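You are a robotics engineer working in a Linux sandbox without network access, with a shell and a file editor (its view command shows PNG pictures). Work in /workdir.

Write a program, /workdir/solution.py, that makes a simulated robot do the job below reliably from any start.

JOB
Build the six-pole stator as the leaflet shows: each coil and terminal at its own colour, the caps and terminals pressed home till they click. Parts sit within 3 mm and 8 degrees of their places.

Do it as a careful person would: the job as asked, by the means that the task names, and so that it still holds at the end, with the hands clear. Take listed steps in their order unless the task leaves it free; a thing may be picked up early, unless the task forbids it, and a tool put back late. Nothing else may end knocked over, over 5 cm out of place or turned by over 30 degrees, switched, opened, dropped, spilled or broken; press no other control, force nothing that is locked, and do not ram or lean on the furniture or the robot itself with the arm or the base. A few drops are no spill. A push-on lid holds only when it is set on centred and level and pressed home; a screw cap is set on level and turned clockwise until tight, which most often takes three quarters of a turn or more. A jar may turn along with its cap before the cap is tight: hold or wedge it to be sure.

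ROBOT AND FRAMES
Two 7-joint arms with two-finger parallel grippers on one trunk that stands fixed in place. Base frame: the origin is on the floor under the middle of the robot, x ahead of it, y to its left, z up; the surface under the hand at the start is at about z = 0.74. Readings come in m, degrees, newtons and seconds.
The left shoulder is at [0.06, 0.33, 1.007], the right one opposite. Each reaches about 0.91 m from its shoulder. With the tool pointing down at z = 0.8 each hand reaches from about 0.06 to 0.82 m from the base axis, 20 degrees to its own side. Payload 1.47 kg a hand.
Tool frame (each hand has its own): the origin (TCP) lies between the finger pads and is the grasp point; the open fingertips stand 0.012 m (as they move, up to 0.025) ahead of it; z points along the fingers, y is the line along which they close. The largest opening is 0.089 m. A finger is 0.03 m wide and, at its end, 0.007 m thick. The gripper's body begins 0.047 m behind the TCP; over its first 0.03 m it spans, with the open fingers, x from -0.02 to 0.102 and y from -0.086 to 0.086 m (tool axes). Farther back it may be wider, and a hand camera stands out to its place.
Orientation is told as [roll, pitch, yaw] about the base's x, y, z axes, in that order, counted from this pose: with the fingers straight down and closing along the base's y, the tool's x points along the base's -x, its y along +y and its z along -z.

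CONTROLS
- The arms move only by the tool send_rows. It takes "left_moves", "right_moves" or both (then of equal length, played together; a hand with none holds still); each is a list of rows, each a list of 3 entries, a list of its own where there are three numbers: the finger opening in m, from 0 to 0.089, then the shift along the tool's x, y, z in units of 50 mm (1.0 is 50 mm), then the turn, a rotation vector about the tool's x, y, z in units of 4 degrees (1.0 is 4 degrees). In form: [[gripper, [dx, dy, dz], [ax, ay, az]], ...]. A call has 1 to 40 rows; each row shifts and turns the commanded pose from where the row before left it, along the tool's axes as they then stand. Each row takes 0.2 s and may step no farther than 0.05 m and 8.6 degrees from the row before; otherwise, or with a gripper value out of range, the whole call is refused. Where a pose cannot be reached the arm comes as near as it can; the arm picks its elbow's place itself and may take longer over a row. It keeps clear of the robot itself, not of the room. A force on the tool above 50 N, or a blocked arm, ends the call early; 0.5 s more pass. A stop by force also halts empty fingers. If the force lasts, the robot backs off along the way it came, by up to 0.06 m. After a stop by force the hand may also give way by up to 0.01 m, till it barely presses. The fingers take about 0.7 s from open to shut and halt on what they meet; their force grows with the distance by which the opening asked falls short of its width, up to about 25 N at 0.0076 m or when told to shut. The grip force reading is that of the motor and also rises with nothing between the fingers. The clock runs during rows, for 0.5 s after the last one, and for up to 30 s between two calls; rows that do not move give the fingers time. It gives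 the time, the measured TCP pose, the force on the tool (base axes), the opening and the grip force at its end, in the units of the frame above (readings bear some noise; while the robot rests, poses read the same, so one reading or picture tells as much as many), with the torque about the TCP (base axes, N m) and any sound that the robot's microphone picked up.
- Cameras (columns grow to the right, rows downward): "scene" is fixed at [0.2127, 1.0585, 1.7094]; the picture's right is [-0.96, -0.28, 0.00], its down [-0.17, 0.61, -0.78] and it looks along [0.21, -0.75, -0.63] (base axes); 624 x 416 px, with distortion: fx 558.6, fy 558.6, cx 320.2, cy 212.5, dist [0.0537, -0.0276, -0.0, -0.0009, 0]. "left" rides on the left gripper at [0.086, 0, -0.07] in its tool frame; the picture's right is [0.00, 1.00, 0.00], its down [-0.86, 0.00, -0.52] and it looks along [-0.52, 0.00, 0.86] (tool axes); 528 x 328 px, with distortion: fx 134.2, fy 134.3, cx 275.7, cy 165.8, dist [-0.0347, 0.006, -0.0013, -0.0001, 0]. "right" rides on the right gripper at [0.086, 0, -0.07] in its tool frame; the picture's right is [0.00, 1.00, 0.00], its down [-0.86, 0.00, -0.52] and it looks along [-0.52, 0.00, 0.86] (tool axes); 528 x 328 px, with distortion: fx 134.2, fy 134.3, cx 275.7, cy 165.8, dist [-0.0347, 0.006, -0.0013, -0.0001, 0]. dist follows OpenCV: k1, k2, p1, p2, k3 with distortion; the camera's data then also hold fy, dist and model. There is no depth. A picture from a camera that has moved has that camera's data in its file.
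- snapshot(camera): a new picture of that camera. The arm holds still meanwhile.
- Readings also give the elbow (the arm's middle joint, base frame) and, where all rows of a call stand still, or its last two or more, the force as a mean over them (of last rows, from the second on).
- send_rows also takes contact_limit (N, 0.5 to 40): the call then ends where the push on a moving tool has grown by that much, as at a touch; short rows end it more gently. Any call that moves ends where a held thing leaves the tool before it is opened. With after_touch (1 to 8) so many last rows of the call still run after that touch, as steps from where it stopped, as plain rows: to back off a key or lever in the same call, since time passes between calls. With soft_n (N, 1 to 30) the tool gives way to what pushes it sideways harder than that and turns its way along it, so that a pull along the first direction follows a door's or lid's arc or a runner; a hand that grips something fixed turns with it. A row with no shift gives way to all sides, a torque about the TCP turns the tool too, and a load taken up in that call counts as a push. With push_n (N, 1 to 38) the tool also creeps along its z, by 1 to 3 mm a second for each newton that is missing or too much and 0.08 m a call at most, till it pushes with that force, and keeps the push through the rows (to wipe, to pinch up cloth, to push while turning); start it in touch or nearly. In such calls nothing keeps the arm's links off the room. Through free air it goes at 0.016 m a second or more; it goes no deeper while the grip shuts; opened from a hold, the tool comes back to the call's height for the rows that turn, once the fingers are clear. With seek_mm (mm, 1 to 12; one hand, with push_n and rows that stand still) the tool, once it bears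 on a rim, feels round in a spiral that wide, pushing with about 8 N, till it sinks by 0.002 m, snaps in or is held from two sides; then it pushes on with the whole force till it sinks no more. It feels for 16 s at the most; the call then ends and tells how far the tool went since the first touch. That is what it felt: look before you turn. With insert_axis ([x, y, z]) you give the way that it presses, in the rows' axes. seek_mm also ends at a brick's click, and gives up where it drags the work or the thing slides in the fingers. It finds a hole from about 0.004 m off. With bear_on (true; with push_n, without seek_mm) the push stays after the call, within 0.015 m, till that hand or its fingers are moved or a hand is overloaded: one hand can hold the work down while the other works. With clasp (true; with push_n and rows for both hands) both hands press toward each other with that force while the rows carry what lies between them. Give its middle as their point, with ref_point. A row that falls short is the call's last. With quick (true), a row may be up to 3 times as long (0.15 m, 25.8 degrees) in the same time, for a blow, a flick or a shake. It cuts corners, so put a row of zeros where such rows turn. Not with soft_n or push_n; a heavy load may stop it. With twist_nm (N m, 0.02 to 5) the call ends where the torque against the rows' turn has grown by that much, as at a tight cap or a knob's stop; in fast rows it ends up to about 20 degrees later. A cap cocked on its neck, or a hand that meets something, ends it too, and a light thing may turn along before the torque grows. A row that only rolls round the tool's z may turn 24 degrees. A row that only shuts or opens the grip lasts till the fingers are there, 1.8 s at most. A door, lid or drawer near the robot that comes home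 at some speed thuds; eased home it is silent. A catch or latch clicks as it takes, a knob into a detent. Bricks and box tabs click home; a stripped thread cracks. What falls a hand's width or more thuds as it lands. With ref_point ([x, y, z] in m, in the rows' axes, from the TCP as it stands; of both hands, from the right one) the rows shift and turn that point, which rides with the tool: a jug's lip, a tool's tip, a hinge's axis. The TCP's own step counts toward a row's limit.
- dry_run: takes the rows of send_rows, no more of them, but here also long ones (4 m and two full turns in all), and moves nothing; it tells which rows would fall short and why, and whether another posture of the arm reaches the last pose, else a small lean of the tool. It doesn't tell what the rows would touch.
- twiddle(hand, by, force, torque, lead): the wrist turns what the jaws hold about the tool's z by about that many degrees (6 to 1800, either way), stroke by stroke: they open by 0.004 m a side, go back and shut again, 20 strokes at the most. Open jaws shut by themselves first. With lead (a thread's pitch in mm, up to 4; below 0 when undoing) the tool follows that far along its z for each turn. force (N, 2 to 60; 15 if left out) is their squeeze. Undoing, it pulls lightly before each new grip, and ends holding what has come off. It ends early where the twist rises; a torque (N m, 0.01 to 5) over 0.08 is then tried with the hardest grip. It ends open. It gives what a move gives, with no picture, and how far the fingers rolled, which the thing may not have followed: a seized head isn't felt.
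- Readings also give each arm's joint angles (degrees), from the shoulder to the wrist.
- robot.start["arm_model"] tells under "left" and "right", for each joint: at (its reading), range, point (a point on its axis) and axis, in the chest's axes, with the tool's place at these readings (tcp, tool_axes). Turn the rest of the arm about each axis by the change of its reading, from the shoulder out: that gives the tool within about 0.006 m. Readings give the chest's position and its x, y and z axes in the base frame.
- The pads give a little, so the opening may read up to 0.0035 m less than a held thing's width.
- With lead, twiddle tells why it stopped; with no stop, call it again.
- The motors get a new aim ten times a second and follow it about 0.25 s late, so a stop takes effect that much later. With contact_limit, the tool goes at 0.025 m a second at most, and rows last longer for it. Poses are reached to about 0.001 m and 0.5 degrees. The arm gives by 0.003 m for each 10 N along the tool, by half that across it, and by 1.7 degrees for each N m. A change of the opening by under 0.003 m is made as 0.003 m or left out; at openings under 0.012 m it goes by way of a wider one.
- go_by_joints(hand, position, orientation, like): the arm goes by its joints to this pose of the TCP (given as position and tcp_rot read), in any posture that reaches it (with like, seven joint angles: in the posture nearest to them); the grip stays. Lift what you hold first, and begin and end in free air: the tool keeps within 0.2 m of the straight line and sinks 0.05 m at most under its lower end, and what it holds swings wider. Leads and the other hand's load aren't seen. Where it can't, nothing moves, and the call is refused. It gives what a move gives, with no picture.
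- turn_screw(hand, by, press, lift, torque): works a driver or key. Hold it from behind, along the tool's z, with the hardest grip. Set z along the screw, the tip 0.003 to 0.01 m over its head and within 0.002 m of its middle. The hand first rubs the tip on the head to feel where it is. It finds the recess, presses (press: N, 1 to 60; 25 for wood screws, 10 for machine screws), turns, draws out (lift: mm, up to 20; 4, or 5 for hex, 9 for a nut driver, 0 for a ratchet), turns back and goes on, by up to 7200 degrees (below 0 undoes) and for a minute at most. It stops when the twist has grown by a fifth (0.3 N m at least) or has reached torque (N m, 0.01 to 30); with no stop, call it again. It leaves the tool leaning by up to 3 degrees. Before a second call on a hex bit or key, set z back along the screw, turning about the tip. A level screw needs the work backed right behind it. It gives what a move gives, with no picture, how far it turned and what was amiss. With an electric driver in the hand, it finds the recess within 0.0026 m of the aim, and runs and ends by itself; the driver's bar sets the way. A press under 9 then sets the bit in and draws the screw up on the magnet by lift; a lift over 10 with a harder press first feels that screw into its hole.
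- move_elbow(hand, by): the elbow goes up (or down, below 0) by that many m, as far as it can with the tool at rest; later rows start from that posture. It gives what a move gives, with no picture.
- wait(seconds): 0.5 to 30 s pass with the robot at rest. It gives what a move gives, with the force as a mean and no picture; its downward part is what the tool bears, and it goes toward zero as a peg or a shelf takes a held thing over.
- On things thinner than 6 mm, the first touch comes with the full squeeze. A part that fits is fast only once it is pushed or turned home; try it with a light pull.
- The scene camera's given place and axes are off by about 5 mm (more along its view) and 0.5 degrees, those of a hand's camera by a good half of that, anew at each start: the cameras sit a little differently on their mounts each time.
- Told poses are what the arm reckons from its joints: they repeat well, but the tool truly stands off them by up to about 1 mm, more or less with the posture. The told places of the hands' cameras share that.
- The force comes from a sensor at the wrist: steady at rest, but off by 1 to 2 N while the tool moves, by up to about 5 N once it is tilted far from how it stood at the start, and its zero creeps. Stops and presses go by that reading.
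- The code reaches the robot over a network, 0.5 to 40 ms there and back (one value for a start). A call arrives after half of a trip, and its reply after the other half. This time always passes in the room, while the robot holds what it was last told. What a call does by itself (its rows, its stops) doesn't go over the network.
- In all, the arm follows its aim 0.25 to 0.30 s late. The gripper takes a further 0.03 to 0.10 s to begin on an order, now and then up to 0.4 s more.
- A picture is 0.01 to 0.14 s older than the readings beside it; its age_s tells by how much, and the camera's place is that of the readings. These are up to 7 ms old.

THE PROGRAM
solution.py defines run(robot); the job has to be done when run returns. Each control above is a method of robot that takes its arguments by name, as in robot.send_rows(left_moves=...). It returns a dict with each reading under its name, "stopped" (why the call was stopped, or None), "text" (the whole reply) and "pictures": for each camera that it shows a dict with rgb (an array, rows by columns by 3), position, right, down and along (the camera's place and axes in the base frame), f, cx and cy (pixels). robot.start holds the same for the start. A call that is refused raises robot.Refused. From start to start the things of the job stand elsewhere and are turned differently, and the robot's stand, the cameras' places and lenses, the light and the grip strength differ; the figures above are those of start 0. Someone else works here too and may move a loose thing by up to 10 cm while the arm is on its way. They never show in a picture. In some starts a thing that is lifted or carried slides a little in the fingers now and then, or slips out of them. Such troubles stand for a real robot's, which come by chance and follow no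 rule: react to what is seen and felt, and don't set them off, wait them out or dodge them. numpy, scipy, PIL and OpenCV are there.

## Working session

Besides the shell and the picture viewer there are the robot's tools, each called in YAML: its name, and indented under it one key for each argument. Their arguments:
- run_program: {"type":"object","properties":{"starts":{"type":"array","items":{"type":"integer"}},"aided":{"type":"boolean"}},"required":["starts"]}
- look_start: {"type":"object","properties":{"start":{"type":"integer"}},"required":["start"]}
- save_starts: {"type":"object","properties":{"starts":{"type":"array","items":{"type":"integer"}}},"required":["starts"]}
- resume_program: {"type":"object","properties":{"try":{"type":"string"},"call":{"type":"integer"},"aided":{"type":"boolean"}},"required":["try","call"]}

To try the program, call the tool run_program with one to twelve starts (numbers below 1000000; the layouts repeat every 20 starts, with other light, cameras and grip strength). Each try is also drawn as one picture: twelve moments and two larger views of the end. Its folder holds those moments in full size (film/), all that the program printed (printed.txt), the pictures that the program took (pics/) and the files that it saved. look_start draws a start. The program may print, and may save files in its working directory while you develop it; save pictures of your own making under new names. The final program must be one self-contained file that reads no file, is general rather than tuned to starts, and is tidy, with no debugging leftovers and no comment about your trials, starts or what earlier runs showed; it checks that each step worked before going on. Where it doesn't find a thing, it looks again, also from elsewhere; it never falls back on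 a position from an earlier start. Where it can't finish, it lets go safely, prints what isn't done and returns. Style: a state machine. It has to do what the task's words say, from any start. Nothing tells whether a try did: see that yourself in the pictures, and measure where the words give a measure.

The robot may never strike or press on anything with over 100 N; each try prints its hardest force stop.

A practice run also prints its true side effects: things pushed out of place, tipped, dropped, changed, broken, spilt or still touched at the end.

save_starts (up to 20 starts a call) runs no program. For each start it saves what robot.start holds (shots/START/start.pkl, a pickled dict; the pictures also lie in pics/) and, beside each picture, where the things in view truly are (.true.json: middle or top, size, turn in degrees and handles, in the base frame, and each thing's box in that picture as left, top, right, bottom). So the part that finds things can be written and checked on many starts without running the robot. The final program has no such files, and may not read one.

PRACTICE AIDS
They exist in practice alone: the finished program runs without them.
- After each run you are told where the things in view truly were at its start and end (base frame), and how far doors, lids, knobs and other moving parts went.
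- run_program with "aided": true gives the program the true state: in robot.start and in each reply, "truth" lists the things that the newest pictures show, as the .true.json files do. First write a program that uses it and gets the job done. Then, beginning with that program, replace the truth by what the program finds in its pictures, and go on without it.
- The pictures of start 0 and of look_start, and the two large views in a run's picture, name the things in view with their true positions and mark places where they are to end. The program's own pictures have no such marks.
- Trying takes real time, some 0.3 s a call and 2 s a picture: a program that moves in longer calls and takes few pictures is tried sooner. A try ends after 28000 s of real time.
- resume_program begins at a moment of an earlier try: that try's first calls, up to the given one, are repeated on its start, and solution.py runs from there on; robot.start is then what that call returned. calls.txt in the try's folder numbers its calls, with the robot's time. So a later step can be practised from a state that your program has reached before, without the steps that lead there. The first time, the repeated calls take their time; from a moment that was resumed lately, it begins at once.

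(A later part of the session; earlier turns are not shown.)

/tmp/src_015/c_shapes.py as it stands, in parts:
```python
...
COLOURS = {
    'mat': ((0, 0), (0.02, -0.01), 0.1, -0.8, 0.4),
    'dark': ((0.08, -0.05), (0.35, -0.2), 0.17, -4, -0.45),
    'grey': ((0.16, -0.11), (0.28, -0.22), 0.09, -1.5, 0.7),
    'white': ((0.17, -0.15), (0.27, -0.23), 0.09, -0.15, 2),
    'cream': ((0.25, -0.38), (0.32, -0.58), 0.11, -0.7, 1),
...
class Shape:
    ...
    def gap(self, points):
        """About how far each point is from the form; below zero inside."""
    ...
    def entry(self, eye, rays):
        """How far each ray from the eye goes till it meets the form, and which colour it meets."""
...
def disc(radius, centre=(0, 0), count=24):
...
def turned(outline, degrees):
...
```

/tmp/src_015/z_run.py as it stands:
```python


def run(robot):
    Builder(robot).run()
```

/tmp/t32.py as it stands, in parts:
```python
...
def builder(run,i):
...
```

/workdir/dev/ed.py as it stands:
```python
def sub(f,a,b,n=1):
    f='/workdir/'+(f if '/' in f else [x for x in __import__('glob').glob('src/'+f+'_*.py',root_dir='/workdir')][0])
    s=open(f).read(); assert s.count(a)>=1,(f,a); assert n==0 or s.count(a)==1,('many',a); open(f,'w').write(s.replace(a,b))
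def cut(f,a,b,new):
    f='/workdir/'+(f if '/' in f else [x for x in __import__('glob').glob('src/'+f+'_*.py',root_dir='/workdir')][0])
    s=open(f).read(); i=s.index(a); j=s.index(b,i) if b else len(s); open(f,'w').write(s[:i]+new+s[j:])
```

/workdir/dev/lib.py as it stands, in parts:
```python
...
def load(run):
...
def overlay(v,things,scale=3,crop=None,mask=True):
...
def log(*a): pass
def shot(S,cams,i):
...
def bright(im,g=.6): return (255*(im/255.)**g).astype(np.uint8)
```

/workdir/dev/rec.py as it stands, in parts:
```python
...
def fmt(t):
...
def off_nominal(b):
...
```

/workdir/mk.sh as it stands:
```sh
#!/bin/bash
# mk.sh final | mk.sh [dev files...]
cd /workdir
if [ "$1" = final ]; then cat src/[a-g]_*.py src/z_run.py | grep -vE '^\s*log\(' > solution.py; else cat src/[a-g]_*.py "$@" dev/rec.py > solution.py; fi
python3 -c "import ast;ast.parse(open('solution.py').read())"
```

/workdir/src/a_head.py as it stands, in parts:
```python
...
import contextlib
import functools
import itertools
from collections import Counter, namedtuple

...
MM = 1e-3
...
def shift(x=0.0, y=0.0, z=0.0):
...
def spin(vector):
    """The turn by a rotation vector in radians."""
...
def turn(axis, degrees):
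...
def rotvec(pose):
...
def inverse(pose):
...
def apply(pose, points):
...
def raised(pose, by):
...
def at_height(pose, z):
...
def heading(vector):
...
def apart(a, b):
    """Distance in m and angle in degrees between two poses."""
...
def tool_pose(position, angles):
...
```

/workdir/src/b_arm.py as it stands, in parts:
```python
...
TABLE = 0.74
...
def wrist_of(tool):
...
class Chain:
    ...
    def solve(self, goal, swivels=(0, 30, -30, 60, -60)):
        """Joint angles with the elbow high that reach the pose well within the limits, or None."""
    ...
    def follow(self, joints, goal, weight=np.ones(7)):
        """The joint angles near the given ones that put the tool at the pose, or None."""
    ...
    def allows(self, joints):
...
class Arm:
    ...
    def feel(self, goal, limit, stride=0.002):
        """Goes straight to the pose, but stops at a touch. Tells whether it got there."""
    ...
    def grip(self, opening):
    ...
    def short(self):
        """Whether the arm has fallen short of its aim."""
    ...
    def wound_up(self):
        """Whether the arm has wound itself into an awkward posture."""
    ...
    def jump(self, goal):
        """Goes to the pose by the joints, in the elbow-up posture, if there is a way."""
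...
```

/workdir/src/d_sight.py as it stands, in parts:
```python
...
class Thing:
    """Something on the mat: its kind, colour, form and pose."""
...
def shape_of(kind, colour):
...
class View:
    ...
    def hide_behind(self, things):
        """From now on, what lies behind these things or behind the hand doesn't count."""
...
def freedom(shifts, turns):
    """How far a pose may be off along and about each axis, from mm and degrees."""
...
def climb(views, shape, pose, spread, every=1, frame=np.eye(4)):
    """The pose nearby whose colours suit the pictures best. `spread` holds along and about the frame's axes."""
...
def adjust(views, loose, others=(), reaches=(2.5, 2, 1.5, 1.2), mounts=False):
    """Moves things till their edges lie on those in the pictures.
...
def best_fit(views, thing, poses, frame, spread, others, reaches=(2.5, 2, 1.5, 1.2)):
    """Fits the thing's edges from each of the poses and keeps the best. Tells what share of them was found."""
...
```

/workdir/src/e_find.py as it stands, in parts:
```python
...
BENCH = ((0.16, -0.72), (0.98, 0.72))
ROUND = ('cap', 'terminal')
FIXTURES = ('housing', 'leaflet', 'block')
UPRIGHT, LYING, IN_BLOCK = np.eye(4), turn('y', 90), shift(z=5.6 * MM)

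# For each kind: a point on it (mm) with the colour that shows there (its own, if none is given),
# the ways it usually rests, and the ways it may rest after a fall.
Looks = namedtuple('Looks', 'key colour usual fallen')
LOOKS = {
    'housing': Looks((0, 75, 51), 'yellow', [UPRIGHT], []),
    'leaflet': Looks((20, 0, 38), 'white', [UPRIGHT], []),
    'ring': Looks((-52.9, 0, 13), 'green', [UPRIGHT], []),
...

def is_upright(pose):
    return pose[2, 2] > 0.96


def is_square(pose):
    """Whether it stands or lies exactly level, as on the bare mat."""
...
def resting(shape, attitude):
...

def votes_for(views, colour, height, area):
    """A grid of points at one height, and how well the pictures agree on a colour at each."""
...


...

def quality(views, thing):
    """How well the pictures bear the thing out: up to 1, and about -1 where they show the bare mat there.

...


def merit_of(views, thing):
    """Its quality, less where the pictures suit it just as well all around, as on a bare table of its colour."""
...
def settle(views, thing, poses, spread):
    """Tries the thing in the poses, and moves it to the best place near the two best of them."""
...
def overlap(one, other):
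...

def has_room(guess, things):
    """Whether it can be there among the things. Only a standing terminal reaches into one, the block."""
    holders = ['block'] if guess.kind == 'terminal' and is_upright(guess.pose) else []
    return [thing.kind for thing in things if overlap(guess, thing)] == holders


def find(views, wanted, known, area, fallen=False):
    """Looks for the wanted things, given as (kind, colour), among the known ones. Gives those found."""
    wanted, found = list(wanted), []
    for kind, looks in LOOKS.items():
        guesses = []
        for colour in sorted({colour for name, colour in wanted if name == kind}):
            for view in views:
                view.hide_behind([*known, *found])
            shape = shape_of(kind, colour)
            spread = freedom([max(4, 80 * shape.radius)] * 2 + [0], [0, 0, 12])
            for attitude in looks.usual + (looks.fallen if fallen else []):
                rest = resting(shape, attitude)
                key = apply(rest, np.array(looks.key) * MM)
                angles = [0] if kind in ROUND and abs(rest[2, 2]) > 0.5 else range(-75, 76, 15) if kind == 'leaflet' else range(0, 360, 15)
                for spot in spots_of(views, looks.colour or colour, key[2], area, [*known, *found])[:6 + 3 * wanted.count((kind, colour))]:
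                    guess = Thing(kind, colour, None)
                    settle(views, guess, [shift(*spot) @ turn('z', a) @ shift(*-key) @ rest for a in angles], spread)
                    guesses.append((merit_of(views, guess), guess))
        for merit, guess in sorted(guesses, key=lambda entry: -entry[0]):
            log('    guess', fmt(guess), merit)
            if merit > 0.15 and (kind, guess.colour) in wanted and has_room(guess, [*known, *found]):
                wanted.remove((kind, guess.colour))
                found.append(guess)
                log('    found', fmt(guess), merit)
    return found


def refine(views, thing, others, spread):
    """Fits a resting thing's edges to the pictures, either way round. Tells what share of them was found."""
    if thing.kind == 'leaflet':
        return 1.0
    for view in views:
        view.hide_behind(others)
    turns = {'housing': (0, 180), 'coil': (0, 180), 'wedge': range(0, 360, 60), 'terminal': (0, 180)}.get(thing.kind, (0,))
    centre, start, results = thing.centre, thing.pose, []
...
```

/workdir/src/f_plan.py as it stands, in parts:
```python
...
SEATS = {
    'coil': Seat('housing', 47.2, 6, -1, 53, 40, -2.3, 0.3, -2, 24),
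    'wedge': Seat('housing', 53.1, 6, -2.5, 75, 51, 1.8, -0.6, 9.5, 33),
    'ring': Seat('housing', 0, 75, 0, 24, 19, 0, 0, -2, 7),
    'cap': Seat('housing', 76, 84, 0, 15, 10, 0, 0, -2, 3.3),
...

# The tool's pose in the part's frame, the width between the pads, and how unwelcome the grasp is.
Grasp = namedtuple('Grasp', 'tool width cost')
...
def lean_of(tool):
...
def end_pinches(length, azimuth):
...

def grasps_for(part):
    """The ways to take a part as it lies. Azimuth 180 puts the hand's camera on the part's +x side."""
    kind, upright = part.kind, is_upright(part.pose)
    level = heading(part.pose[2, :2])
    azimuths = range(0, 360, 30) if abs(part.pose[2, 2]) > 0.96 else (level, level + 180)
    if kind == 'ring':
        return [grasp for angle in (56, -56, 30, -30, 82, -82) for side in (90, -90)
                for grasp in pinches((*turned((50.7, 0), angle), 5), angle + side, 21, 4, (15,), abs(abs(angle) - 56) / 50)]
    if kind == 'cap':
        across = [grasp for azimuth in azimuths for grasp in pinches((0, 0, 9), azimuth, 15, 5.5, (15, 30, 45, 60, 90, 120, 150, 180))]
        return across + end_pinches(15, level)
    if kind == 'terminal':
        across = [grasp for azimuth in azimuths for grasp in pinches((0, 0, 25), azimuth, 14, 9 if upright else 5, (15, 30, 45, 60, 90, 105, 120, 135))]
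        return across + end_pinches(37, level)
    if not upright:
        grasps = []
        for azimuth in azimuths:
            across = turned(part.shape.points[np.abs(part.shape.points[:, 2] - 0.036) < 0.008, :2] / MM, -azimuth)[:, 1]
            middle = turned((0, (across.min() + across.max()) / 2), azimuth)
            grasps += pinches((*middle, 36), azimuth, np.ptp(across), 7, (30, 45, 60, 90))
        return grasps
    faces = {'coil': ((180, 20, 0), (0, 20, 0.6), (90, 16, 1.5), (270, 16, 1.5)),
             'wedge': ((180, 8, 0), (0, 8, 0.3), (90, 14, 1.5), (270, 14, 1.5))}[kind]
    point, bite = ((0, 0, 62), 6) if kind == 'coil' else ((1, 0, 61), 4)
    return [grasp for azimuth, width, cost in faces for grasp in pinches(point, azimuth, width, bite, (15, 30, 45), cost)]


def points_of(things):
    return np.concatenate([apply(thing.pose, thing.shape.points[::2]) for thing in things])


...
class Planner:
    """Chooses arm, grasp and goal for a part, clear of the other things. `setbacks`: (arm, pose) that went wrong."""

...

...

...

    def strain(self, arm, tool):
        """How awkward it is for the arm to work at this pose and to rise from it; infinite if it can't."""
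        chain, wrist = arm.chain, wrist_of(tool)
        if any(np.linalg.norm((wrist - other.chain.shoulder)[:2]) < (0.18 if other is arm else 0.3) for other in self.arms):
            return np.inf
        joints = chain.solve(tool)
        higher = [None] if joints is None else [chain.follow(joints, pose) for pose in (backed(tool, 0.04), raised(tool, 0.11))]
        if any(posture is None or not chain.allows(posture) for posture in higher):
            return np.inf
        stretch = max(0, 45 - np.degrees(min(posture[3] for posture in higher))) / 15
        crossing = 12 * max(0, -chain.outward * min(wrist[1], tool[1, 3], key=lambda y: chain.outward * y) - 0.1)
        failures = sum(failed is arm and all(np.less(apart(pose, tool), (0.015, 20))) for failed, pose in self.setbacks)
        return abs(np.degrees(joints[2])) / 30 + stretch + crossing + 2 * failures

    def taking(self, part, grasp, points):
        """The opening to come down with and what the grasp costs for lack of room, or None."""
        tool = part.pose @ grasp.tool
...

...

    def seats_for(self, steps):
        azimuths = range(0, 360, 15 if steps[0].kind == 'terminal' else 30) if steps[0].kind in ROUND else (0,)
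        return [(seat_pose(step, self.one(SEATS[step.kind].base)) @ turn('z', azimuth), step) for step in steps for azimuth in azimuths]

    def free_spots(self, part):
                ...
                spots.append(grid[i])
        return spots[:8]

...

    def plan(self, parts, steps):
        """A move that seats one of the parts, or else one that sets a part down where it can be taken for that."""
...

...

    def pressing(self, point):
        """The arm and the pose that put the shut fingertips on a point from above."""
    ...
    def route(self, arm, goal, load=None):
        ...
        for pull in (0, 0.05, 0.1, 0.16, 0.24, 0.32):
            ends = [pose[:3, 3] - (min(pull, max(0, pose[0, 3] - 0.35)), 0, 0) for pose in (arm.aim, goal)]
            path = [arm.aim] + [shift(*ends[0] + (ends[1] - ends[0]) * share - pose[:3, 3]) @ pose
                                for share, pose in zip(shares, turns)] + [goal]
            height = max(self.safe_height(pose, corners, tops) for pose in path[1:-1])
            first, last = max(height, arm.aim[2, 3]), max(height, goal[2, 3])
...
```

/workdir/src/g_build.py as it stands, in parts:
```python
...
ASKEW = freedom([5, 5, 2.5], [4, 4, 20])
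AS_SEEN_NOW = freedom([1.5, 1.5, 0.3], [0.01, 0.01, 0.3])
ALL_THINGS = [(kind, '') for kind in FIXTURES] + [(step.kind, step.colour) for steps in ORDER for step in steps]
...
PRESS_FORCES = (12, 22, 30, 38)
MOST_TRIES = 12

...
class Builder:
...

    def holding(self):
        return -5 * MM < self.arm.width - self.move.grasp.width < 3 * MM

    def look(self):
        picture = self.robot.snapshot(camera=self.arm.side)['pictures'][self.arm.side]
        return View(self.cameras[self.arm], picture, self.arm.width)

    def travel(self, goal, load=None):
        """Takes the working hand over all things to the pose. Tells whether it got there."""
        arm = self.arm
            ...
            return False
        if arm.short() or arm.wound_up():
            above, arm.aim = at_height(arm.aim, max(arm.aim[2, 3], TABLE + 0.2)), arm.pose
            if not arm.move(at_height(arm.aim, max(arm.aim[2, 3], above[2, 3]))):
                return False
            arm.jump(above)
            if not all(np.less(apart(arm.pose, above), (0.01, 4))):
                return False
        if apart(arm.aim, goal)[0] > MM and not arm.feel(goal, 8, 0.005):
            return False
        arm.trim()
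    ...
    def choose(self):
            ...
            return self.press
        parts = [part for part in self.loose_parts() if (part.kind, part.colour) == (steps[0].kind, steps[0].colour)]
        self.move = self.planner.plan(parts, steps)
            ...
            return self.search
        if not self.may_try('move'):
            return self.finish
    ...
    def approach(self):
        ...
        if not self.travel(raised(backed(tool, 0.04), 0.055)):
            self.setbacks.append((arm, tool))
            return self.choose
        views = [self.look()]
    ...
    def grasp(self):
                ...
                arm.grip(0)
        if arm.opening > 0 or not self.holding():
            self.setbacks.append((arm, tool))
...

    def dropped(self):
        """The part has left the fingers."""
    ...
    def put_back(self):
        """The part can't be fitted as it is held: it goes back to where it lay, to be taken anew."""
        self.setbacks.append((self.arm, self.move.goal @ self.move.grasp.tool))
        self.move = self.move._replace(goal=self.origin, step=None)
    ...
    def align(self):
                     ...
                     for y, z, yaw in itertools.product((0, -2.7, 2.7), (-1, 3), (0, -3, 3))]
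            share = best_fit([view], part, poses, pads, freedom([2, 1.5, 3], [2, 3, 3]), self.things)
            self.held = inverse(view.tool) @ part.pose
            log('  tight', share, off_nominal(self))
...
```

```bash
cd /workdir; cat > /tmp/t33.py <<'E'
exec(open('/tmp/t32.py').read().split("if __name__")[0])
b,S,cams=builder('016_start67',112)
for i in (108,110,112,113,116): print(i,[(t['name'][:9],t['centre'],t['yaw'],t['size']) for t in S[i]['truth'] if 'ring' in t['name'] or 'hous' in t['name']])
print([fmt(t) for t in b.things if t.kind in ('terminal','cap','block')])
ims=[]
for i in (110,112,114):
    v,T,p=shot(S,cams,i); print(fmt(p)); ims.append(bright(overlay(v,[p]+([t for t in T if t.kind=='housing'] if i==112 else []),3,(p.centre,110),False)))
cv2.imwrite('/tmp/a.png',np.hstack(ims)[...,::-1])
c=b.arms[1].chain
print(np.degrees(c.limits).T)
b,S,cams=builder('016_start70',104); c=b.arms[1].chain
for p in (tool_pose([.5435,-.1074,.8904],[19.7,36.9,55]),tool_pose([.53,-.107,.89],[0,45,0]),tool_pose([.50,-.107,.76],[0,45,0])):
    j=c.solve(p); print(np.linalg.norm(wrist_of(p)-c.shoulder),None if j is None else np.degrees(j))
E
python3 /tmp/t33.py; grep '\[519\]\|\[549\]' runs/016_start70/log.txt | cut -c100-700
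```

```text
108 [('black con', [0.43, -0.193, 0.747], -91.0, [0.157, 0.144, 0.014])]
110 [('black con', [0.43, -0.193, 0.747], -91.0, [0.157, 0.144, 0.014])]
112 [('black con', [0.429, -0.032, 0.846], -91.0, [0.157, 0.144, 0.014])]
113 [('black con', [0.433, -0.195, 0.747], -94.0, [0.157, 0.144, 0.014])]
116 [('black con', [0.433, -0.195, 0.747], -94.0, [0.157, 0.144, 0.014])]
['block              299.7  -245.3   0.0 yaw  179.9 tilt   0.0', 'yellow terminal    274.2  -349.6   7.0 yaw  -18.7 tilt  90.0', 'green terminal     270.0   -97.4   7.0 yaw   53.3 tilt  90.0', 'red terminal       284.2  -180.3  16.1 yaw -176.2 tilt 100.8', 'cap                515.3  -428.2   0.1 yaw  -32.0 tilt   0.0', 'cap                567.8  -259.2   0.0 yaw   -1.5 tilt   0.0', 'cap                532.1  -279.7   0.0 yaw    3.0 tilt   0.0']
ring               417.8  -190.7   0.0 yaw    1.3 tilt   0.0
ring               421.0   -31.8  99.2 yaw    0.1 tilt   0.4
ring               422.2  -193.7   0.5 yaw   -0.1 tilt   1.9
[[-169. -110. -169.   28. -169.  -89. -169.]
 [ 169.  112.  169.  178.  169.  172.  169.]]
0.6983173519083263 None
0.6846017479720355 [  18.29   57.26    0.03   46.53   14.68  118.95 -159.56]
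0.6578798319916652 [  19.72   57.05    0.03   68.49   13.91   97.53 -163.86]
 hand out of reach, approached as far as the arm can: row 21 (row 21: the arm is stretched; short by 0.003 m and 7.0 degrees)
d out of reach, approached as far as the arm can: row 15 (row 15: the arm would meet the robot's body; short by 0.022 m and 1.0 degrees)
```

View /tmp/a.png

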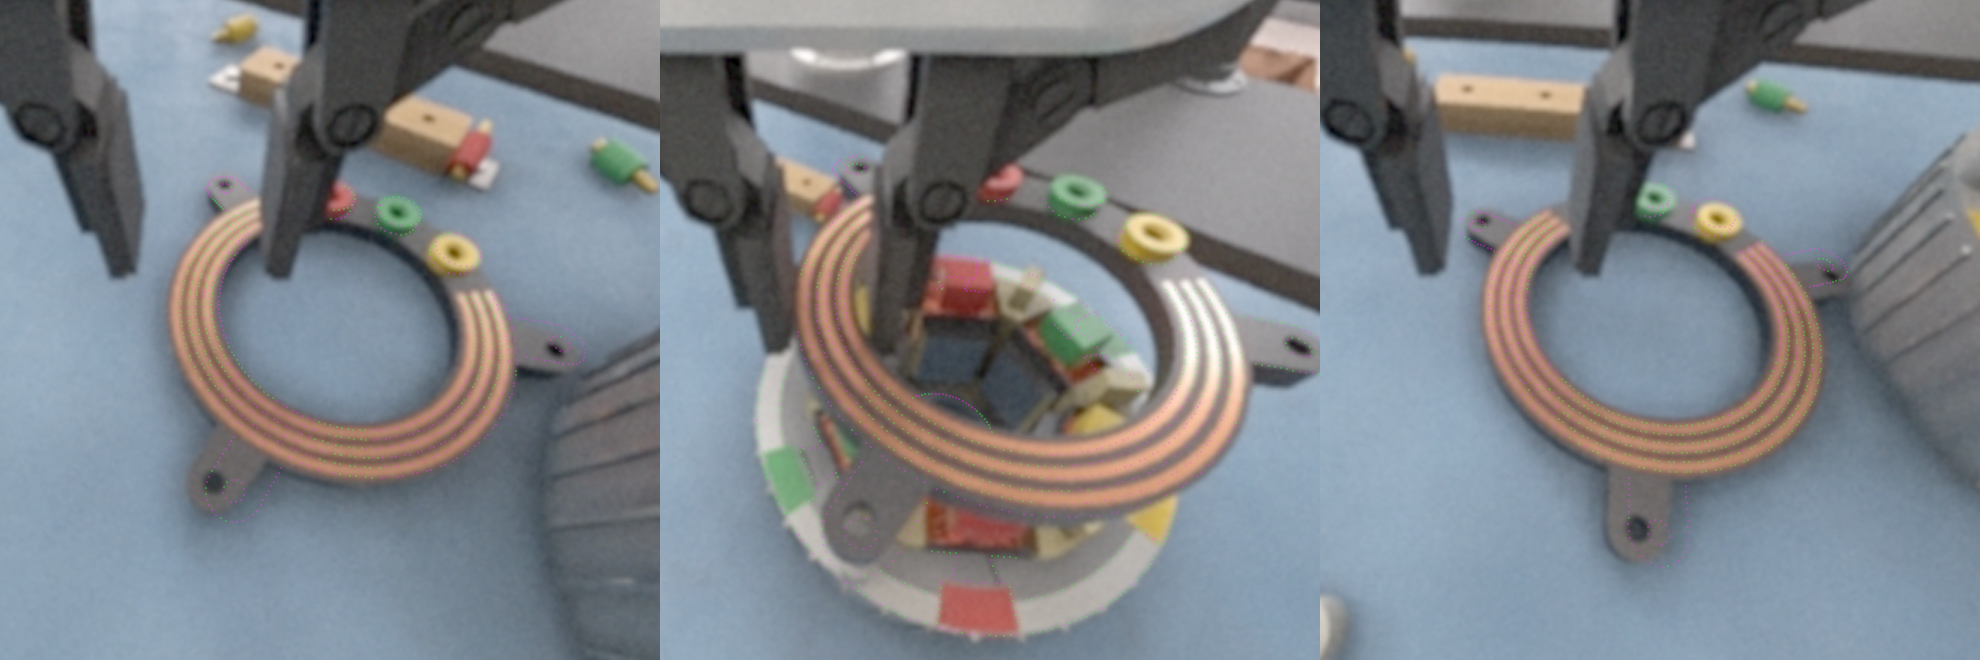

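```bash
cd /workdir; rm -rf /tmp/src_016; cp -r src /tmp/src_016; grep -A1 '  held' runs/016_start68/log.txt | head -0; grep -A3 '  held' runs/016_start68/log.txt | grep send | awk 'NR%2==1' | sed -E 's/.*F (\[[^]]*\]) w ([0-9.]+).*/\1 \2/' | tr '\n' ' '
cat > /tmp/e1.py <<'E'
exec(open('/workdir/dev/ed.py').read())
cut('e','# For each kind: a point','def is_upright','''# For each kind: a point on it (mm) with the colour that shows there (its own, if none is given), the ways it
# usually rests, the other ways it may lie after a fall, and the turns after which it looks much the same.
Looks = namedtuple('Looks', 'key colour usual fallen mixups')
LOOKS = {
    'housing': Looks((0, 75, 51), 'yellow', [UPRIGHT], [], rolls(180)),
    'leaflet': Looks((20, 0, 38), 'white', [UPRIGHT], [], []),
    'ring': Looks((-52.9, 0, 13), 'green', [UPRIGHT], [], []),
    'block': Looks((0, 20, 17), 'wood', [UPRIGHT], [], []),
    'coil': Looks((0, 0, 62), '', [UPRIGHT], [LYING @ roll for roll in rolls(0, 42, 90, 180, 270, 318)], rolls(90, 180, 270)),
    'wedge': Looks((0, 0, 35), 'cream', [UPRIGHT], [LYING @ roll for roll in rolls(0, 120, 240)], rolls(60, 120, 180, 240, 300)),
    'terminal': Looks((0, 0, 22), '', [LYING, IN_BLOCK], [], [shift(z=44 * MM) @ turn('x', 180)]),
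    'cap': Looks((0, 0, 8), 'white', [UPRIGHT], [LYING, turn('y', 180)], [shift(z=15 * MM) @ turn('x', 180)]),
}
ANY_ATTITUDE = [spin(vector) for vector in Rotation.random(900, random_state=0).as_rotvec()]


''')
sub('e',"shift(z=5.6 * MM)\n\n","shift(z=5.6 * MM)\n\n\ndef rolls(*angles):\n    return [turn('z', angle) for angle in angles]\n\n\n")
cut('e','def votes_for','def quality','''def votes_for(views, colour, heights, area):
    """A grid of points at some heights, and how well the pictures agree on a colour at each."""
    grid = np.stack(np.meshgrid(*(np.arange(low, high, 4 * MM) for low, high in zip(*area)), heights), -1)
    total, weight = np.zeros(grid.shape[:3]), np.full(grid.shape[:3], 3.0)
    for view in views:
        points = apply(inverse(view.pose), grid)
        cells, distances = view.camera.cells(points), np.linalg.norm(points, axis=-1)
        share = (distances < view.depth[cells]) / distances ** 2
        behind = view.known[cells]
        total += share * (view.rewards[list(COLOURS).index(colour), cells] - (behind > 0) * np.maximum(view.rewards[behind, cells], 0))
        weight += share
    return grid, ndimage.gaussian_filter(total / weight, (0.8, 0.8, 0.4))


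def find_mat(views):
    """The lowest and highest x and y of the mat."""
    for view in views:
        view.hide_behind([])
    grid, votes = votes_for(views, 'mat', [TABLE], BENCH)
    return np.percentile(grid[ndimage.binary_opening(votes > 0.15, np.ones((7, 7, 1)))][:, :2], (0, 100), axis=0)


def spots_of(views, colour, heights, area, known):
    """Where a colour shows at some heights, outside the known things; the clearest places first."""
    grid, votes = votes_for(views, colour, heights, area)
    peaks = (votes == ndimage.maximum_filter(votes, (7, 7, 3))) & (votes > 0.05)
    spots = grid[peaks][np.argsort(-votes[peaks])]
    for thing in known:
        spots = spots[thing.shape.gap(apply(inverse(thing.pose), spots)) > (0.02 if thing.kind == 'leaflet' else 0)]
    return spots


''')
cut('e','def has_room',None,'''def has_room(guess, things):
    """Whether it can be there among the things. Only a standing terminal reaches into one, the block."""
    holders = ['block'] if guess.kind == 'terminal' and is_upright(guess.pose) and is_square(guess.pose) else []
    above_mat = apply(guess.pose, guess.shape.corners)[:, 2].min() > TABLE - 6 * MM
    return above_mat and [thing.kind for thing in things if overlap(guess, thing)] == holders


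def candidates(views, kind, colour, count, known, area, fallen):
    """Yields sets of poses in which such a thing may be, each with how far it may be off them.

    A part that has fallen may also lie anyhow on the other things.
    """
    looks, shape = LOOKS[kind], shape_of(kind, colour)
    key, slack = np.array(looks.key) * MM, max(4, 80 * shape.radius)
    for attitude in looks.usual + (looks.fallen if fallen else []):
        rest = resting(shape, attitude)
        place = apply(rest, key)
        angles = [0] if kind in ROUND and abs(rest[2, 2]) > 0.5 else range(-75, 76, 15) if kind == 'leaflet' else range(0, 360, 15)
        for spot in spots_of(views, looks.colour or colour, [place[2]], area, known)[:6 + 3 * count]:
            yield [shift(*spot) @ roll @ shift(*-place) @ rest for roll in rolls(*angles)], freedom([slack, slack, 0], [0, 0, 12])
    if fallen and kind not in FIXTURES:
        for spot in spots_of(views, looks.colour or colour, TABLE + np.arange(6, 125, 8) * MM, area, known)[:5 + count]:
            yield [shift(*spot) @ attitude @ shift(*-key) for attitude in ANY_ATTITUDE], freedom([4] * 3, [9] * 3)


def find(views, wanted, known, area, fallen=False):
    """Looks for the wanted things, given as (kind, colour), among the known ones. Gives those found."""
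    wanted, found = list(wanted), []
    for kind in LOOKS:
        guesses = []
        for colour in sorted({colour for name, colour in wanted if name == kind}):
            for view in views:
                view.hide_behind([*known, *found])
            for poses, spread in candidates(views, kind, colour, wanted.count((kind, colour)), [*known, *found], area, fallen):
                guess = Thing(kind, colour, None)
                settle(views, guess, poses, spread)
                guesses.append((merit_of(views, guess) - (0 if is_square(guess.pose) else 0.1), guess))
        for merit, guess in sorted(guesses, key=lambda entry: -entry[0]):
            log('    guess', fmt(guess), merit)
            if merit > 0.15 and (kind, guess.colour) in wanted and has_room(guess, [*known, *found]):
                wanted.remove((kind, guess.colour))
                found.append(guess)
                log('    found', fmt(guess), merit)
    return found


def fit_ring(views, ring, frame, spread, others):
    """Its tracks all look alike, so the fit starts from several places and turns. Tells the share of edges found."""
    places, turns = [shift(), *(shift(*way) for way in disc(2.7 * MM, count=6))], rolls(0, -2, 2, -4.5, 4.5)
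    for changes in (places, turns, places):
        share = best_fit(views, ring, [ring.pose @ change for change in changes], frame, spread, others)
    return share


def refine(views, thing, others, spread):
    """Fits a resting thing's edges to the pictures, either way round. Tells what share of them was found."""
    if thing.kind == 'leaflet':
        return 1.0
    start, frame, results = thing.pose, shift(*thing.centre), []
    mixups = [] if thing.kind in ROUND and is_upright(start) else LOOKS[thing.kind].mixups
    for change in [np.eye(4), *mixups]:
        for view in views:
            view.hide_behind(others)
        thing.pose = climb(views, thing.shape, start @ change, np.minimum(spread, freedom([4, 4, 2], [5, 5, 12])),
                           every=max(1, len(thing.shape.points) // 600))
        if thing.kind == 'ring':
            share = fit_ring(views, thing, frame, spread, others)
        else:
            share = adjust(views, [(thing, frame, spread)], others)[0]
        results.append((share + (0.3 if thing.kind == 'coil' else 1) * quality(views, thing)[0], share, thing.pose))
    log('    refined', [(round(float(r[0]), 2), round(float(r[1]), 2)) for r in results])
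    _, share, thing.pose = max(results, key=lambda result: result[0])
    return share
''')

# planner
cut('f','def grasps_for','def points_of','''def grasps_for(part):
    """The ways to take a part as it lies. Azimuth 180 puts the hand's camera on the part's +x side."""
    kind, upright = part.kind, is_upright(part.pose)
    level, leans = heading(part.pose[2, :2]), (0, 15, 30, 45, 60, 90, 105, 120, 135, 150, 180)
    azimuths = range(0, 360, 30) if abs(part.pose[2, 2]) > 0.96 else (level, level + 180)
    if kind == 'ring':
        angles = (56, -56, 30, -30, 82, -82) if upright else (56, -56, 30, -30, 82, -82, 135, -135)
        return [grasp for angle in angles for side in (90, -90) for grasp in pinches(
            (*turned((50.7, 0), angle), 5), angle + side, 21, 4, (15,) if upright else leans[:4], abs(abs(angle) - 56) / 50)]
    if kind == 'cap':
        return [grasp for azimuth in azimuths for grasp in pinches((0, 0, 9), azimuth, 15, 5.5, leans)] + end_pinches(15, level)
    if kind == 'terminal':
        across = [grasp for azimuth in azimuths for grasp in pinches((0, 0, 25), azimuth, 14, 9 if upright else 5, leans)]
        return across + end_pinches(37, level)
    if upright:
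        faces = {'coil': ((180, 20, 0), (0, 20, 0.6), (90, 16, 1.5), (270, 16, 1.5)),
                 'wedge': ((180, 8, 0), (0, 8, 0.3), (90, 14, 1.5), (270, 14, 1.5))}[kind]
        point, bite = ((0, 0, 62), 6) if kind == 'coil' else ((1, 0, 61), 4)
        return [grasp for azimuth, width, cost in faces for grasp in pinches(point, azimuth, width, bite, (15, 30, 45), cost)]
    grasps, points = end_pinches(68, level), part.shape.points / MM
    for height, cost in {'coil': ((36, 1), (16, 2), (63, 2)), 'wedge': ((63, 1), (42, 3), (12, 3))}[kind]:
        for azimuth in (level, level + 180, 0, 90, 180, 270):
            across = turned(points[np.abs(points[:, 2] - height) < 6, :2], -azimuth)[:, 1]
            middle = turned((0, (across.min() + across.max()) / 2), azimuth)
            skew = abs(np.sin(np.radians(2 * azimuth)))
            grasps += pinches((*middle, height), azimuth, np.ptp(across), 5, leans, cost + skew)
    return grasps


''')
cut('f','    def strain','    def taking','''    def strain(self, arm, tool):
        """How awkward it is for the arm to work at this pose and to rise from it; infinite if it can't."""
        chain, wrist = arm.chain, wrist_of(tool)
        if any(np.linalg.norm((wrist - other.chain.shoulder)[:2]) < (0.18 if other is arm else 0.3) for other in self.arms):
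            return np.inf
        joints, away = chain.solve(tool), backed(tool, 0.04)
        above = raised(away, max(0.06, TABLE + 0.16 - away[2, 3]))
        higher = [None] if joints is None else [chain.follow(joints, pose) for pose in (away, above)]
        if any(posture is None or not chain.allows(posture) for posture in higher):
            return np.inf
        stretch = max(0, 55 - np.degrees(min(posture[3] for posture in higher))) / 15
        crossing = 12 * max(0, -chain.outward * min(wrist[1], tool[1, 3], key=lambda y: chain.outward * y) - 0.1)
        failures = sum(cost for failed, pose, cost in self.setbacks if failed is arm and all(np.less(apart(pose, tool), (0.02, 20))))
        return abs(np.degrees(joints[2])) / 30 + stretch + crossing + failures

''')
cut('f','    def taking','    def seats_for','''    def takings(self, part, grasp, points):
        """For each arm that can take the part so: the opening to come down with, and the cost."""
        tool = part.pose @ grasp.tool
        if clearance(grasp.tool, grasp.width + 2 * MM, part.shape.points) < 0:
            return []
        for play, cost in ((14 * MM, 0), (7 * MM, 0.7)):
            room = min(self.room(pose, grasp.width + play, points) for pose in (tool, backed(tool, 0.02), backed(tool, 0.04)))
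            if room > 1.5 * MM:
                cost += max(0, 6 - room / MM) / 3
                costs = {arm: cost + self.strain(arm, tool) + 0.7 * (arm is not self.working) for arm in self.arms}
                return [(arm, grasp.width + play, cost) for arm, cost in costs.items() if cost < np.inf]
        return []

    def moves(self, part, goals, limit=20):
        """Yields the best move of the part to each goal, cheapest first. Goals are (pose, step, cost)."""
        points = points_of([thing for thing in self.things if thing is not part])
        grasps, options = grasps_for(part), []
        for g, grasp in enumerate(grasps):
            lean = lean_of(part.pose @ grasp.tool)
            for n, (goal, step, cost) in enumerate(goals if lean < STEEPEST else []):
                ends = np.array([lean, lean_of(goal @ grasp.tool)])
                if ends[1] < STEEPEST and not (step and grasp.cost > 0.7 and part.kind in ('coil', 'wedge')):
                    options.append((cost + grasp.cost + ends @ ends / 40 ** 2, g, n))
        takings, ready, given = {}, [], set()
        for cost, g, n in sorted(option for option in options if option[0] < limit) + [(limit, None, None)]:
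            while ready and ready[0][0] < cost + 0.05:
                *_, goal, move = heapq.heappop(ready)
                if goal not in given:
                    given.add(goal)
                    yield move
            if g is None or n in given:
                continue
            if g not in takings:
                takings[g] = self.takings(part, grasps[g], points)
            (goal, step, _), grasp = goals[n], grasps[g]
            tool = raised(goal, max(2, SEATS[part.kind].lowest) * MM if step else 0) @ grasp.tool
            room = self.room(tool, grasp.width + (4 if step else 10) * MM, points) / MM if takings[g] else -np.inf
            if room > (SEATS[part.kind].room if step else 4):
                cost += max(0, 6 - room) / 2 if part.kind in ROUND else 0
                for arm, opening, taking in takings[g]:
                    total = cost + taking + self.strain(arm, tool)
                    heapq.heappush(ready, (total, g, arm.side, n, Move(arm, part, grasp, opening, goal, step, total)))

''')
sub('f',"@ turn('z', azimuth), step) for step","@ turn('z', azimuth), step, 0) for step")
cut('f','    def plan(','    def pressing','''    def rests(self, part, ready):
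        """Goals on free spots of the mat: in the attitudes from which the part can be seated, or in all."""
        looks, goals, spots = LOOKS[part.kind], [], self.free_spots(part)
        fallen = looks.fallen if not ready else [LYING] if part.kind == 'cap' else []
        for attitude, cost in [(looks.usual[0], 0)] + [(attitude, 4) for attitude in fallen]:
            rest = resting(part.shape, attitude)
            rest = shift(*-apply(rest, part.shape.centre)[:2]) @ rest
            if part.kind in ROUND and abs(rest[2, 2]) < 0.5 and abs(part.pose[2, 2]) < 0.96:
                rest = rest @ turn('z', 180 - heading(part.pose[2, :2]))
            goals += [(shift(*spot) @ roll @ rest, None, cost + 0.4 * rank)
                      for rank, spot in enumerate(spots) for roll in rolls(*range(0, 360, 30))]
        return goals

    def way(self, part, seats, stops):
        """The first move on the part's way to a seat with so many stops on the mat, at the whole way's cost; or None."""
        if not stops:
            return next(self.moves(part, seats, 12), None) if is_square(part.pose) else None
        ways = []
        for move in itertools.islice(self.moves(part, self.rests(part, stops == 1)), 40 if stops == 1 else 12):
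            then = Planner(self.arms, [thing for thing in self.things if thing is not part], self.mat, move.arm, self.setbacks)
            onward = then.way(Thing(part.kind, part.colour, move.goal), seats, stops - 1)
            ways += [move._replace(cost=move.cost + onward.cost)] if onward else []
            if len(ways) >= (10 if stops == 1 else 1):
                break
        return min(ways, key=lambda move: move.cost, default=None)

    def clearing(self, parts):
        """A move that takes one of the parts out of the way, or None."""
        return next((move for part in parts for move in self.moves(part, self.rests(part, False))), None)

    def plan(self, loose, steps):
        """The next move toward one of the steps, or None. What lies on the housing comes off it first."""
        def distance(one, other):
            return np.linalg.norm((one.centre - other.centre)[:2])
        housing, seats = self.one('housing'), self.seats_for(steps)
        parts = [part for part in loose if (part.kind, part.colour) == (steps[0].kind, steps[0].colour)]
        parts.sort(key=lambda part: distance(part, housing))
        move = self.clearing([part for part in loose if distance(part, housing) < 0.085])
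        for stops in range(3):
            ways = [] if move else [way for part in parts if (way := self.way(part, seats, stops))]
            move = move or min(ways, key=lambda way: round(2 * way.cost), default=None)
        neighbours = [other for part in parts for other in sorted(loose, key=lambda other: distance(other, part))[1:4]
                      if distance(other, part) < 0.12]
        return move or self.clearing(neighbours)

''')
sub('f',"`setbacks`: (arm, pose) that went wrong.","`setbacks`: (arm, pose, cost) of what went wrong.")
sub('f',"1.8, -0.6, 9.5, 33)","1.8, -0.6, 13, 33)")
sub('f',"# The tool's pose in the part's frame","STEEPEST = 66\n\n# The tool's pose in the part's frame")
sub('f',"return spots[:8]","return spots[:6]")
cut('f',"            ends = [pose[:3, 3] - (min(pull","            height = max","""            ends = [wrist_of(pose) - (min(pull, max(0, pose[0, 3] - 0.35)), 0, 0) for pose in (arm.aim, goal)]
            path = [arm.aim] + [shift(*ends[0] + (ends[1] - ends[0]) * share - wrist_of(pose)) @ pose
                                for share, pose in zip(shares, turns)] + [goal]
""")
sub('a','import functools\n','import functools\nimport heapq\n')

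# builder
cut('g','    def holding','    def look(self)','''    def holding(self):
        return self.arm.width > 3 * MM

    def holding_well(self):
        """Whether the fingers stand as far apart as planned. That matters less on the way to the mat."""
        slack = 0 if self.move.step else 5 * MM
        return self.holding() and -5 * MM - slack < self.arm.width - self.move.grasp.width < 3 * MM + slack

''')
cut('g','        if arm.short() or arm.wound_up():','        if apart(arm.aim, goal)[0] > MM','''        if arm.short() or arm.wound_up():
            above, arm.aim = self.planner.within_reach(arm, at_height(way[-1], max(way[-1][2, 3], TABLE + 0.2))), arm.pose
            if not arm.move(at_height(arm.aim, max(arm.aim[2, 3], above[2, 3]))):
                return False
            arm.jump(above)
            if not arm.move(*self.planner.route(arm, goal, load)[:-1]) or arm.short():
                arm.aim = arm.pose
                return False
''')
cut('g',"        parts = [part for part in self.loose_parts() if","        if not self.may_try('move')","""        self.move = self.planner.plan(self.loose_parts(), steps)
        if self.move is None:
            for part in self.loose_parts():
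                if (part.kind, part.colour) == (steps[0].kind, steps[0].colour):
                    log('  NONE', fmt(part))
                    self.forget(part)
            return self.search
""")
sub('g',"""            self.setbacks.append((arm, tool))
            return self.choose""","""            self.setbacks.append((arm, tool, 6))
            return self.choose""")
cut('g',"        if arm.opening > 0 or not self.holding():","    def dropped",'''        if arm.opening > 0 or not self.holding_well():
            return self.let_be
        view, self.origin = self.look(), part.pose
        poses = [at_height(view.tool @ shift(y=y * MM) @ inverse(grasp.tool), part.pose[2, 3]) for y in (0, -1.5, 1.5)]
        share = best_fit([view], part, poses, shift(*part.centre), freedom([1.5, 1.5, 0.2], [0.5, 0.5, 2]), self.others(part))
        self.held, self.things = inverse(view.tool) @ part.pose, self.others(part)
        log('  held', share, quality([view], part), off_nominal(self))
        if arm.feel(raised(arm.aim, 0.02), 25, 0.005):
            return self.carry
        return self.let_be if self.holding() else self.dropped

    def let_be(self):
        """The part can't be taken in this way, or isn't where it seemed to be."""
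        arm, move = self.arm, self.move
        self.setbacks.append((arm, move.part.pose @ move.grasp.tool, 2))
        arm.grip(max(move.opening, arm.width + 4 * MM))
        arm.move(backed(arm.aim, 0.04), stride=0.01)
        self.held = None
        self.forget(move.part)
        return self.search

    def carry(self):
        """Takes the part to just above its goal."""
        arm, move = self.arm, self.move
        tool = move.goal @ inverse(self.held)
        hover = raised(tool, SEATS[move.part.kind].hover * MM if move.step else 0.015)
        self.travel(hover, apply(self.held, move.part.shape.corners))
        if not self.holding():
            return self.dropped
        if all(np.less(apart(arm.pose, hover), (8 * MM, 4))):
            return self.set_down if not move.step else self.align if self.holding_well() else self.put_back
        return self.set_down if move.goal is self.origin else self.put_back

''')
sub('g',"self.setbacks.append((self.arm, self.move.goal @ self.move.grasp.tool))","self.setbacks.append((self.arm, self.move.goal @ self.move.grasp.tool, 2))")
sub('g',"""            self.setbacks.append((arm, tool))
            return self.check""","""            self.setbacks.append((arm, tool, 2))
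            return self.check""")
sub('g',"""            share = best_fit([view], part, poses, pads, freedom([2, 1.5, 3], [2, 3, 3]), self.things)
""","""            best_fit([view], part, poses, pads, IN_FINGERS, self.things)
            share = fit_ring([view], part, pads, IN_FINGERS, self.things)
""")
sub('g',"AS_SEEN_NOW =","IN_FINGERS = freedom([2, 1.5, 3], [2, 3, 3])\nAS_SEEN_NOW =")
sub('g',"MOST_TRIES = 12","MOST_TRIES = 20")
E
python3 /tmp/e1.py && ./mk.sh
cat > /tmp/t34.py <<'E'
exec(open('/workdir/dev/lib.py').read())
IN_FINGERS=freedom([2, 1.5, 3], [2, 3, 3])
for run in sys.argv[1:]:
    S,cams=load(run)
    for i,s in enumerate(S):
        if s.get('part') and s['part'][0]=='ring' and s['tag']=='align':
            view_,T,part=shot(S,cams,i); pads = view_.tool @ shift(z=0.02)
            poses = [pads @ shift(0, y * MM, z * MM) @ turn('z', yaw) @ inverse(pads) @ grip for grip in (part.pose, view_.tool @ inverse(s['part'][3])) for y, z, yaw in itertools.product((0, -2.7, 2.7), (-1, 3), (0, -3, 3))]
            a=best_fit([view_], part, poses, pads, IN_FINGERS, T); p0=part.pose
            b=fit_ring([view_], part, pads, IN_FINGERS, T); d=inverse(p0)@part.pose
            print(run,i,'align',round(a,2),round(b,2),d[:3,3]*1e3,np.degrees(rotvec(d)))
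        if s.get('part') and s['part'][0]=='ring' and s['tag']=='approach' and S[i-1]['tag']=='approach' and S[i-1]['part'][0]=='ring':
            v,T,p=shot(S,cams,i); v0=shot(S,cams,i-1)[0]; T=[t for t in T if t.kind!='ring']; t0=time.time()
            sh=refine([v0,v],p,T,ON_TABLE); print(run,i,'approach',round(sh,2),fmt(p),round(time.time()-t0,1))
E
python3 /tmp/t34.py 016_start67 016_start68 016_start70 015_start43 015_start45 015_start48 015_start49
```

```text
[0.2, 0.1, -2.1] 19.9 [-0.1, 0.0, -2.3] 19.9 [0.1, 0.1, -2.4] 19.9 [0.1, -0.4, -2.0] 19.9 [-0.4, -0.5, -1.9] 19.9 [0.1, -0.3, -2.1] 19.9 [0.0, -0.4, -0.7] 8.0 [0.0, -0.5, -0.5] 8.0 [-0.5, -0.3, -0.3] 8.0 [-0.2, -0.3, -0.3] 8.0 [0.2, 0.5, -0.2] 8.0 [-0.1, 0.0, -0.5] 8.0 [0.1, 0.2, -1.3] 21.7 [0.2, 0.4, 0.0] 14.8 [0.2, 0.3, 0.0] 14.8 [0.0, 0.0, -0.2] 14.8 [-0.4, -0.7, -1.8] 14.1 [-0.4, 1.2, -0.2] 14.1 [0.0, 0.1, 0.6] 13.7 016_start67 94 approach 0.82 ring               417.1  -276.6   0.0 yaw    3.9 tilt   0.0 0.7
016_start67 101 approach 0.87 ring               418.9  -223.5  -0.0 yaw    0.4 tilt   0.0 0.8
016_start67 102 approach 0.87 ring               418.8  -223.6   0.0 yaw    0.4 tilt   0.0 0.9
016_start67 103 approach 0.86 ring               418.8  -223.5   0.0 yaw    0.4 tilt   0.0 0.9
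016_start67 110 approach 0.85 ring               419.6  -193.3   0.0 yaw   -1.3 tilt   0.0 0.8
016_start67 112 align 0.8 0.93 [-0.01  0.01 -0.01] [-0.07  0.   -4.1 ]
016_start67 114 approach 0.8 ring               422.1  -194.5   0.5 yaw   -3.9 tilt   1.9 0.8
016_start67 115 approach 0.58 ring               423.6  -196.2   1.5 yaw   -3.6 tilt   4.8 0.9
016_start67 116 approach 0.59 ring               423.4  -195.7   1.3 yaw   -3.7 tilt   4.8 0.9
016_start67 119 approach 0.95 ring               309.2   184.1  -0.0 yaw  -30.6 tilt   0.0 0.8
016_start67 121 align 0.93 0.93 [ 0.  0. -0.] [ 0. -0. -0.]
016_start68 80 approach 0.78 ring               438.9  -255.5  -0.0 yaw  -89.7 tilt   0.0 0.8
016_start68 82 align 0.88 0.88 [-0.   -0.   -0.01] [-0.01 -0.01  0.01]
016_start70 83 approach 0.96 ring               522.4  -113.9   0.0 yaw   88.3 tilt   0.0 0.8
016_start70 85 align 0.95 0.95 [ 0. -0. -0.] [0. 0. 0.]
015_start43 87 approach 0.95 ring               546.3  -218.8   0.0 yaw -111.1 tilt   0.0 0.9
015_start43 89 align 0.94 0.94 [-0.  0.  0.] [ 0.  0. -0.]
015_start45 96 approach 0.8 ring               508.6  -213.4   0.0 yaw    4.8 tilt   0.0 0.8
015_start45 98 align 0.86 0.86 [ 0.01 -0.   -0.  ] [ 0.   -0.01  0.01]
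015_start48 108 approach 0.96 ring               439.8  -255.5  -0.0 yaw  -90.0 tilt   0.0 0.9
015_start48 110 align 0.96 0.96 [0. 0. 0.] [ 0. -0. -0.]
015_start49 85 approach 0.91 ring               471.0  -182.2  -0.0 yaw   -0.4 tilt   0.0 1.0
015_start49 87 align 0.81 0.95 [-0.01 -0.    0.  ] [0.02 0.02 4.13]
015_start49 88 align 0.66 0.93 [-0.34 -0.17  0.98] [-0.68  1.5   3.23]
015_start49 90 approach 0.57 ring               488.6   237.3  10.0 yaw    1.7 tilt   0.0 0.9
015_start49 96 approach 0.9 ring               490.2   242.4   0.0 yaw    1.2 tilt   0.0 0.9
015_start49 97 approach 0.88 ring               490.2   242.5   0.0 yaw    1.1 tilt   0.0 0.9
015_start49 98 approach 0.88 ring               490.3   242.5   0.0 yaw    1.1 tilt   0.0 0.9
015_start49 100 align 0.89 0.89 [ 0. -0. -0.] [0. 0. 0.]
```

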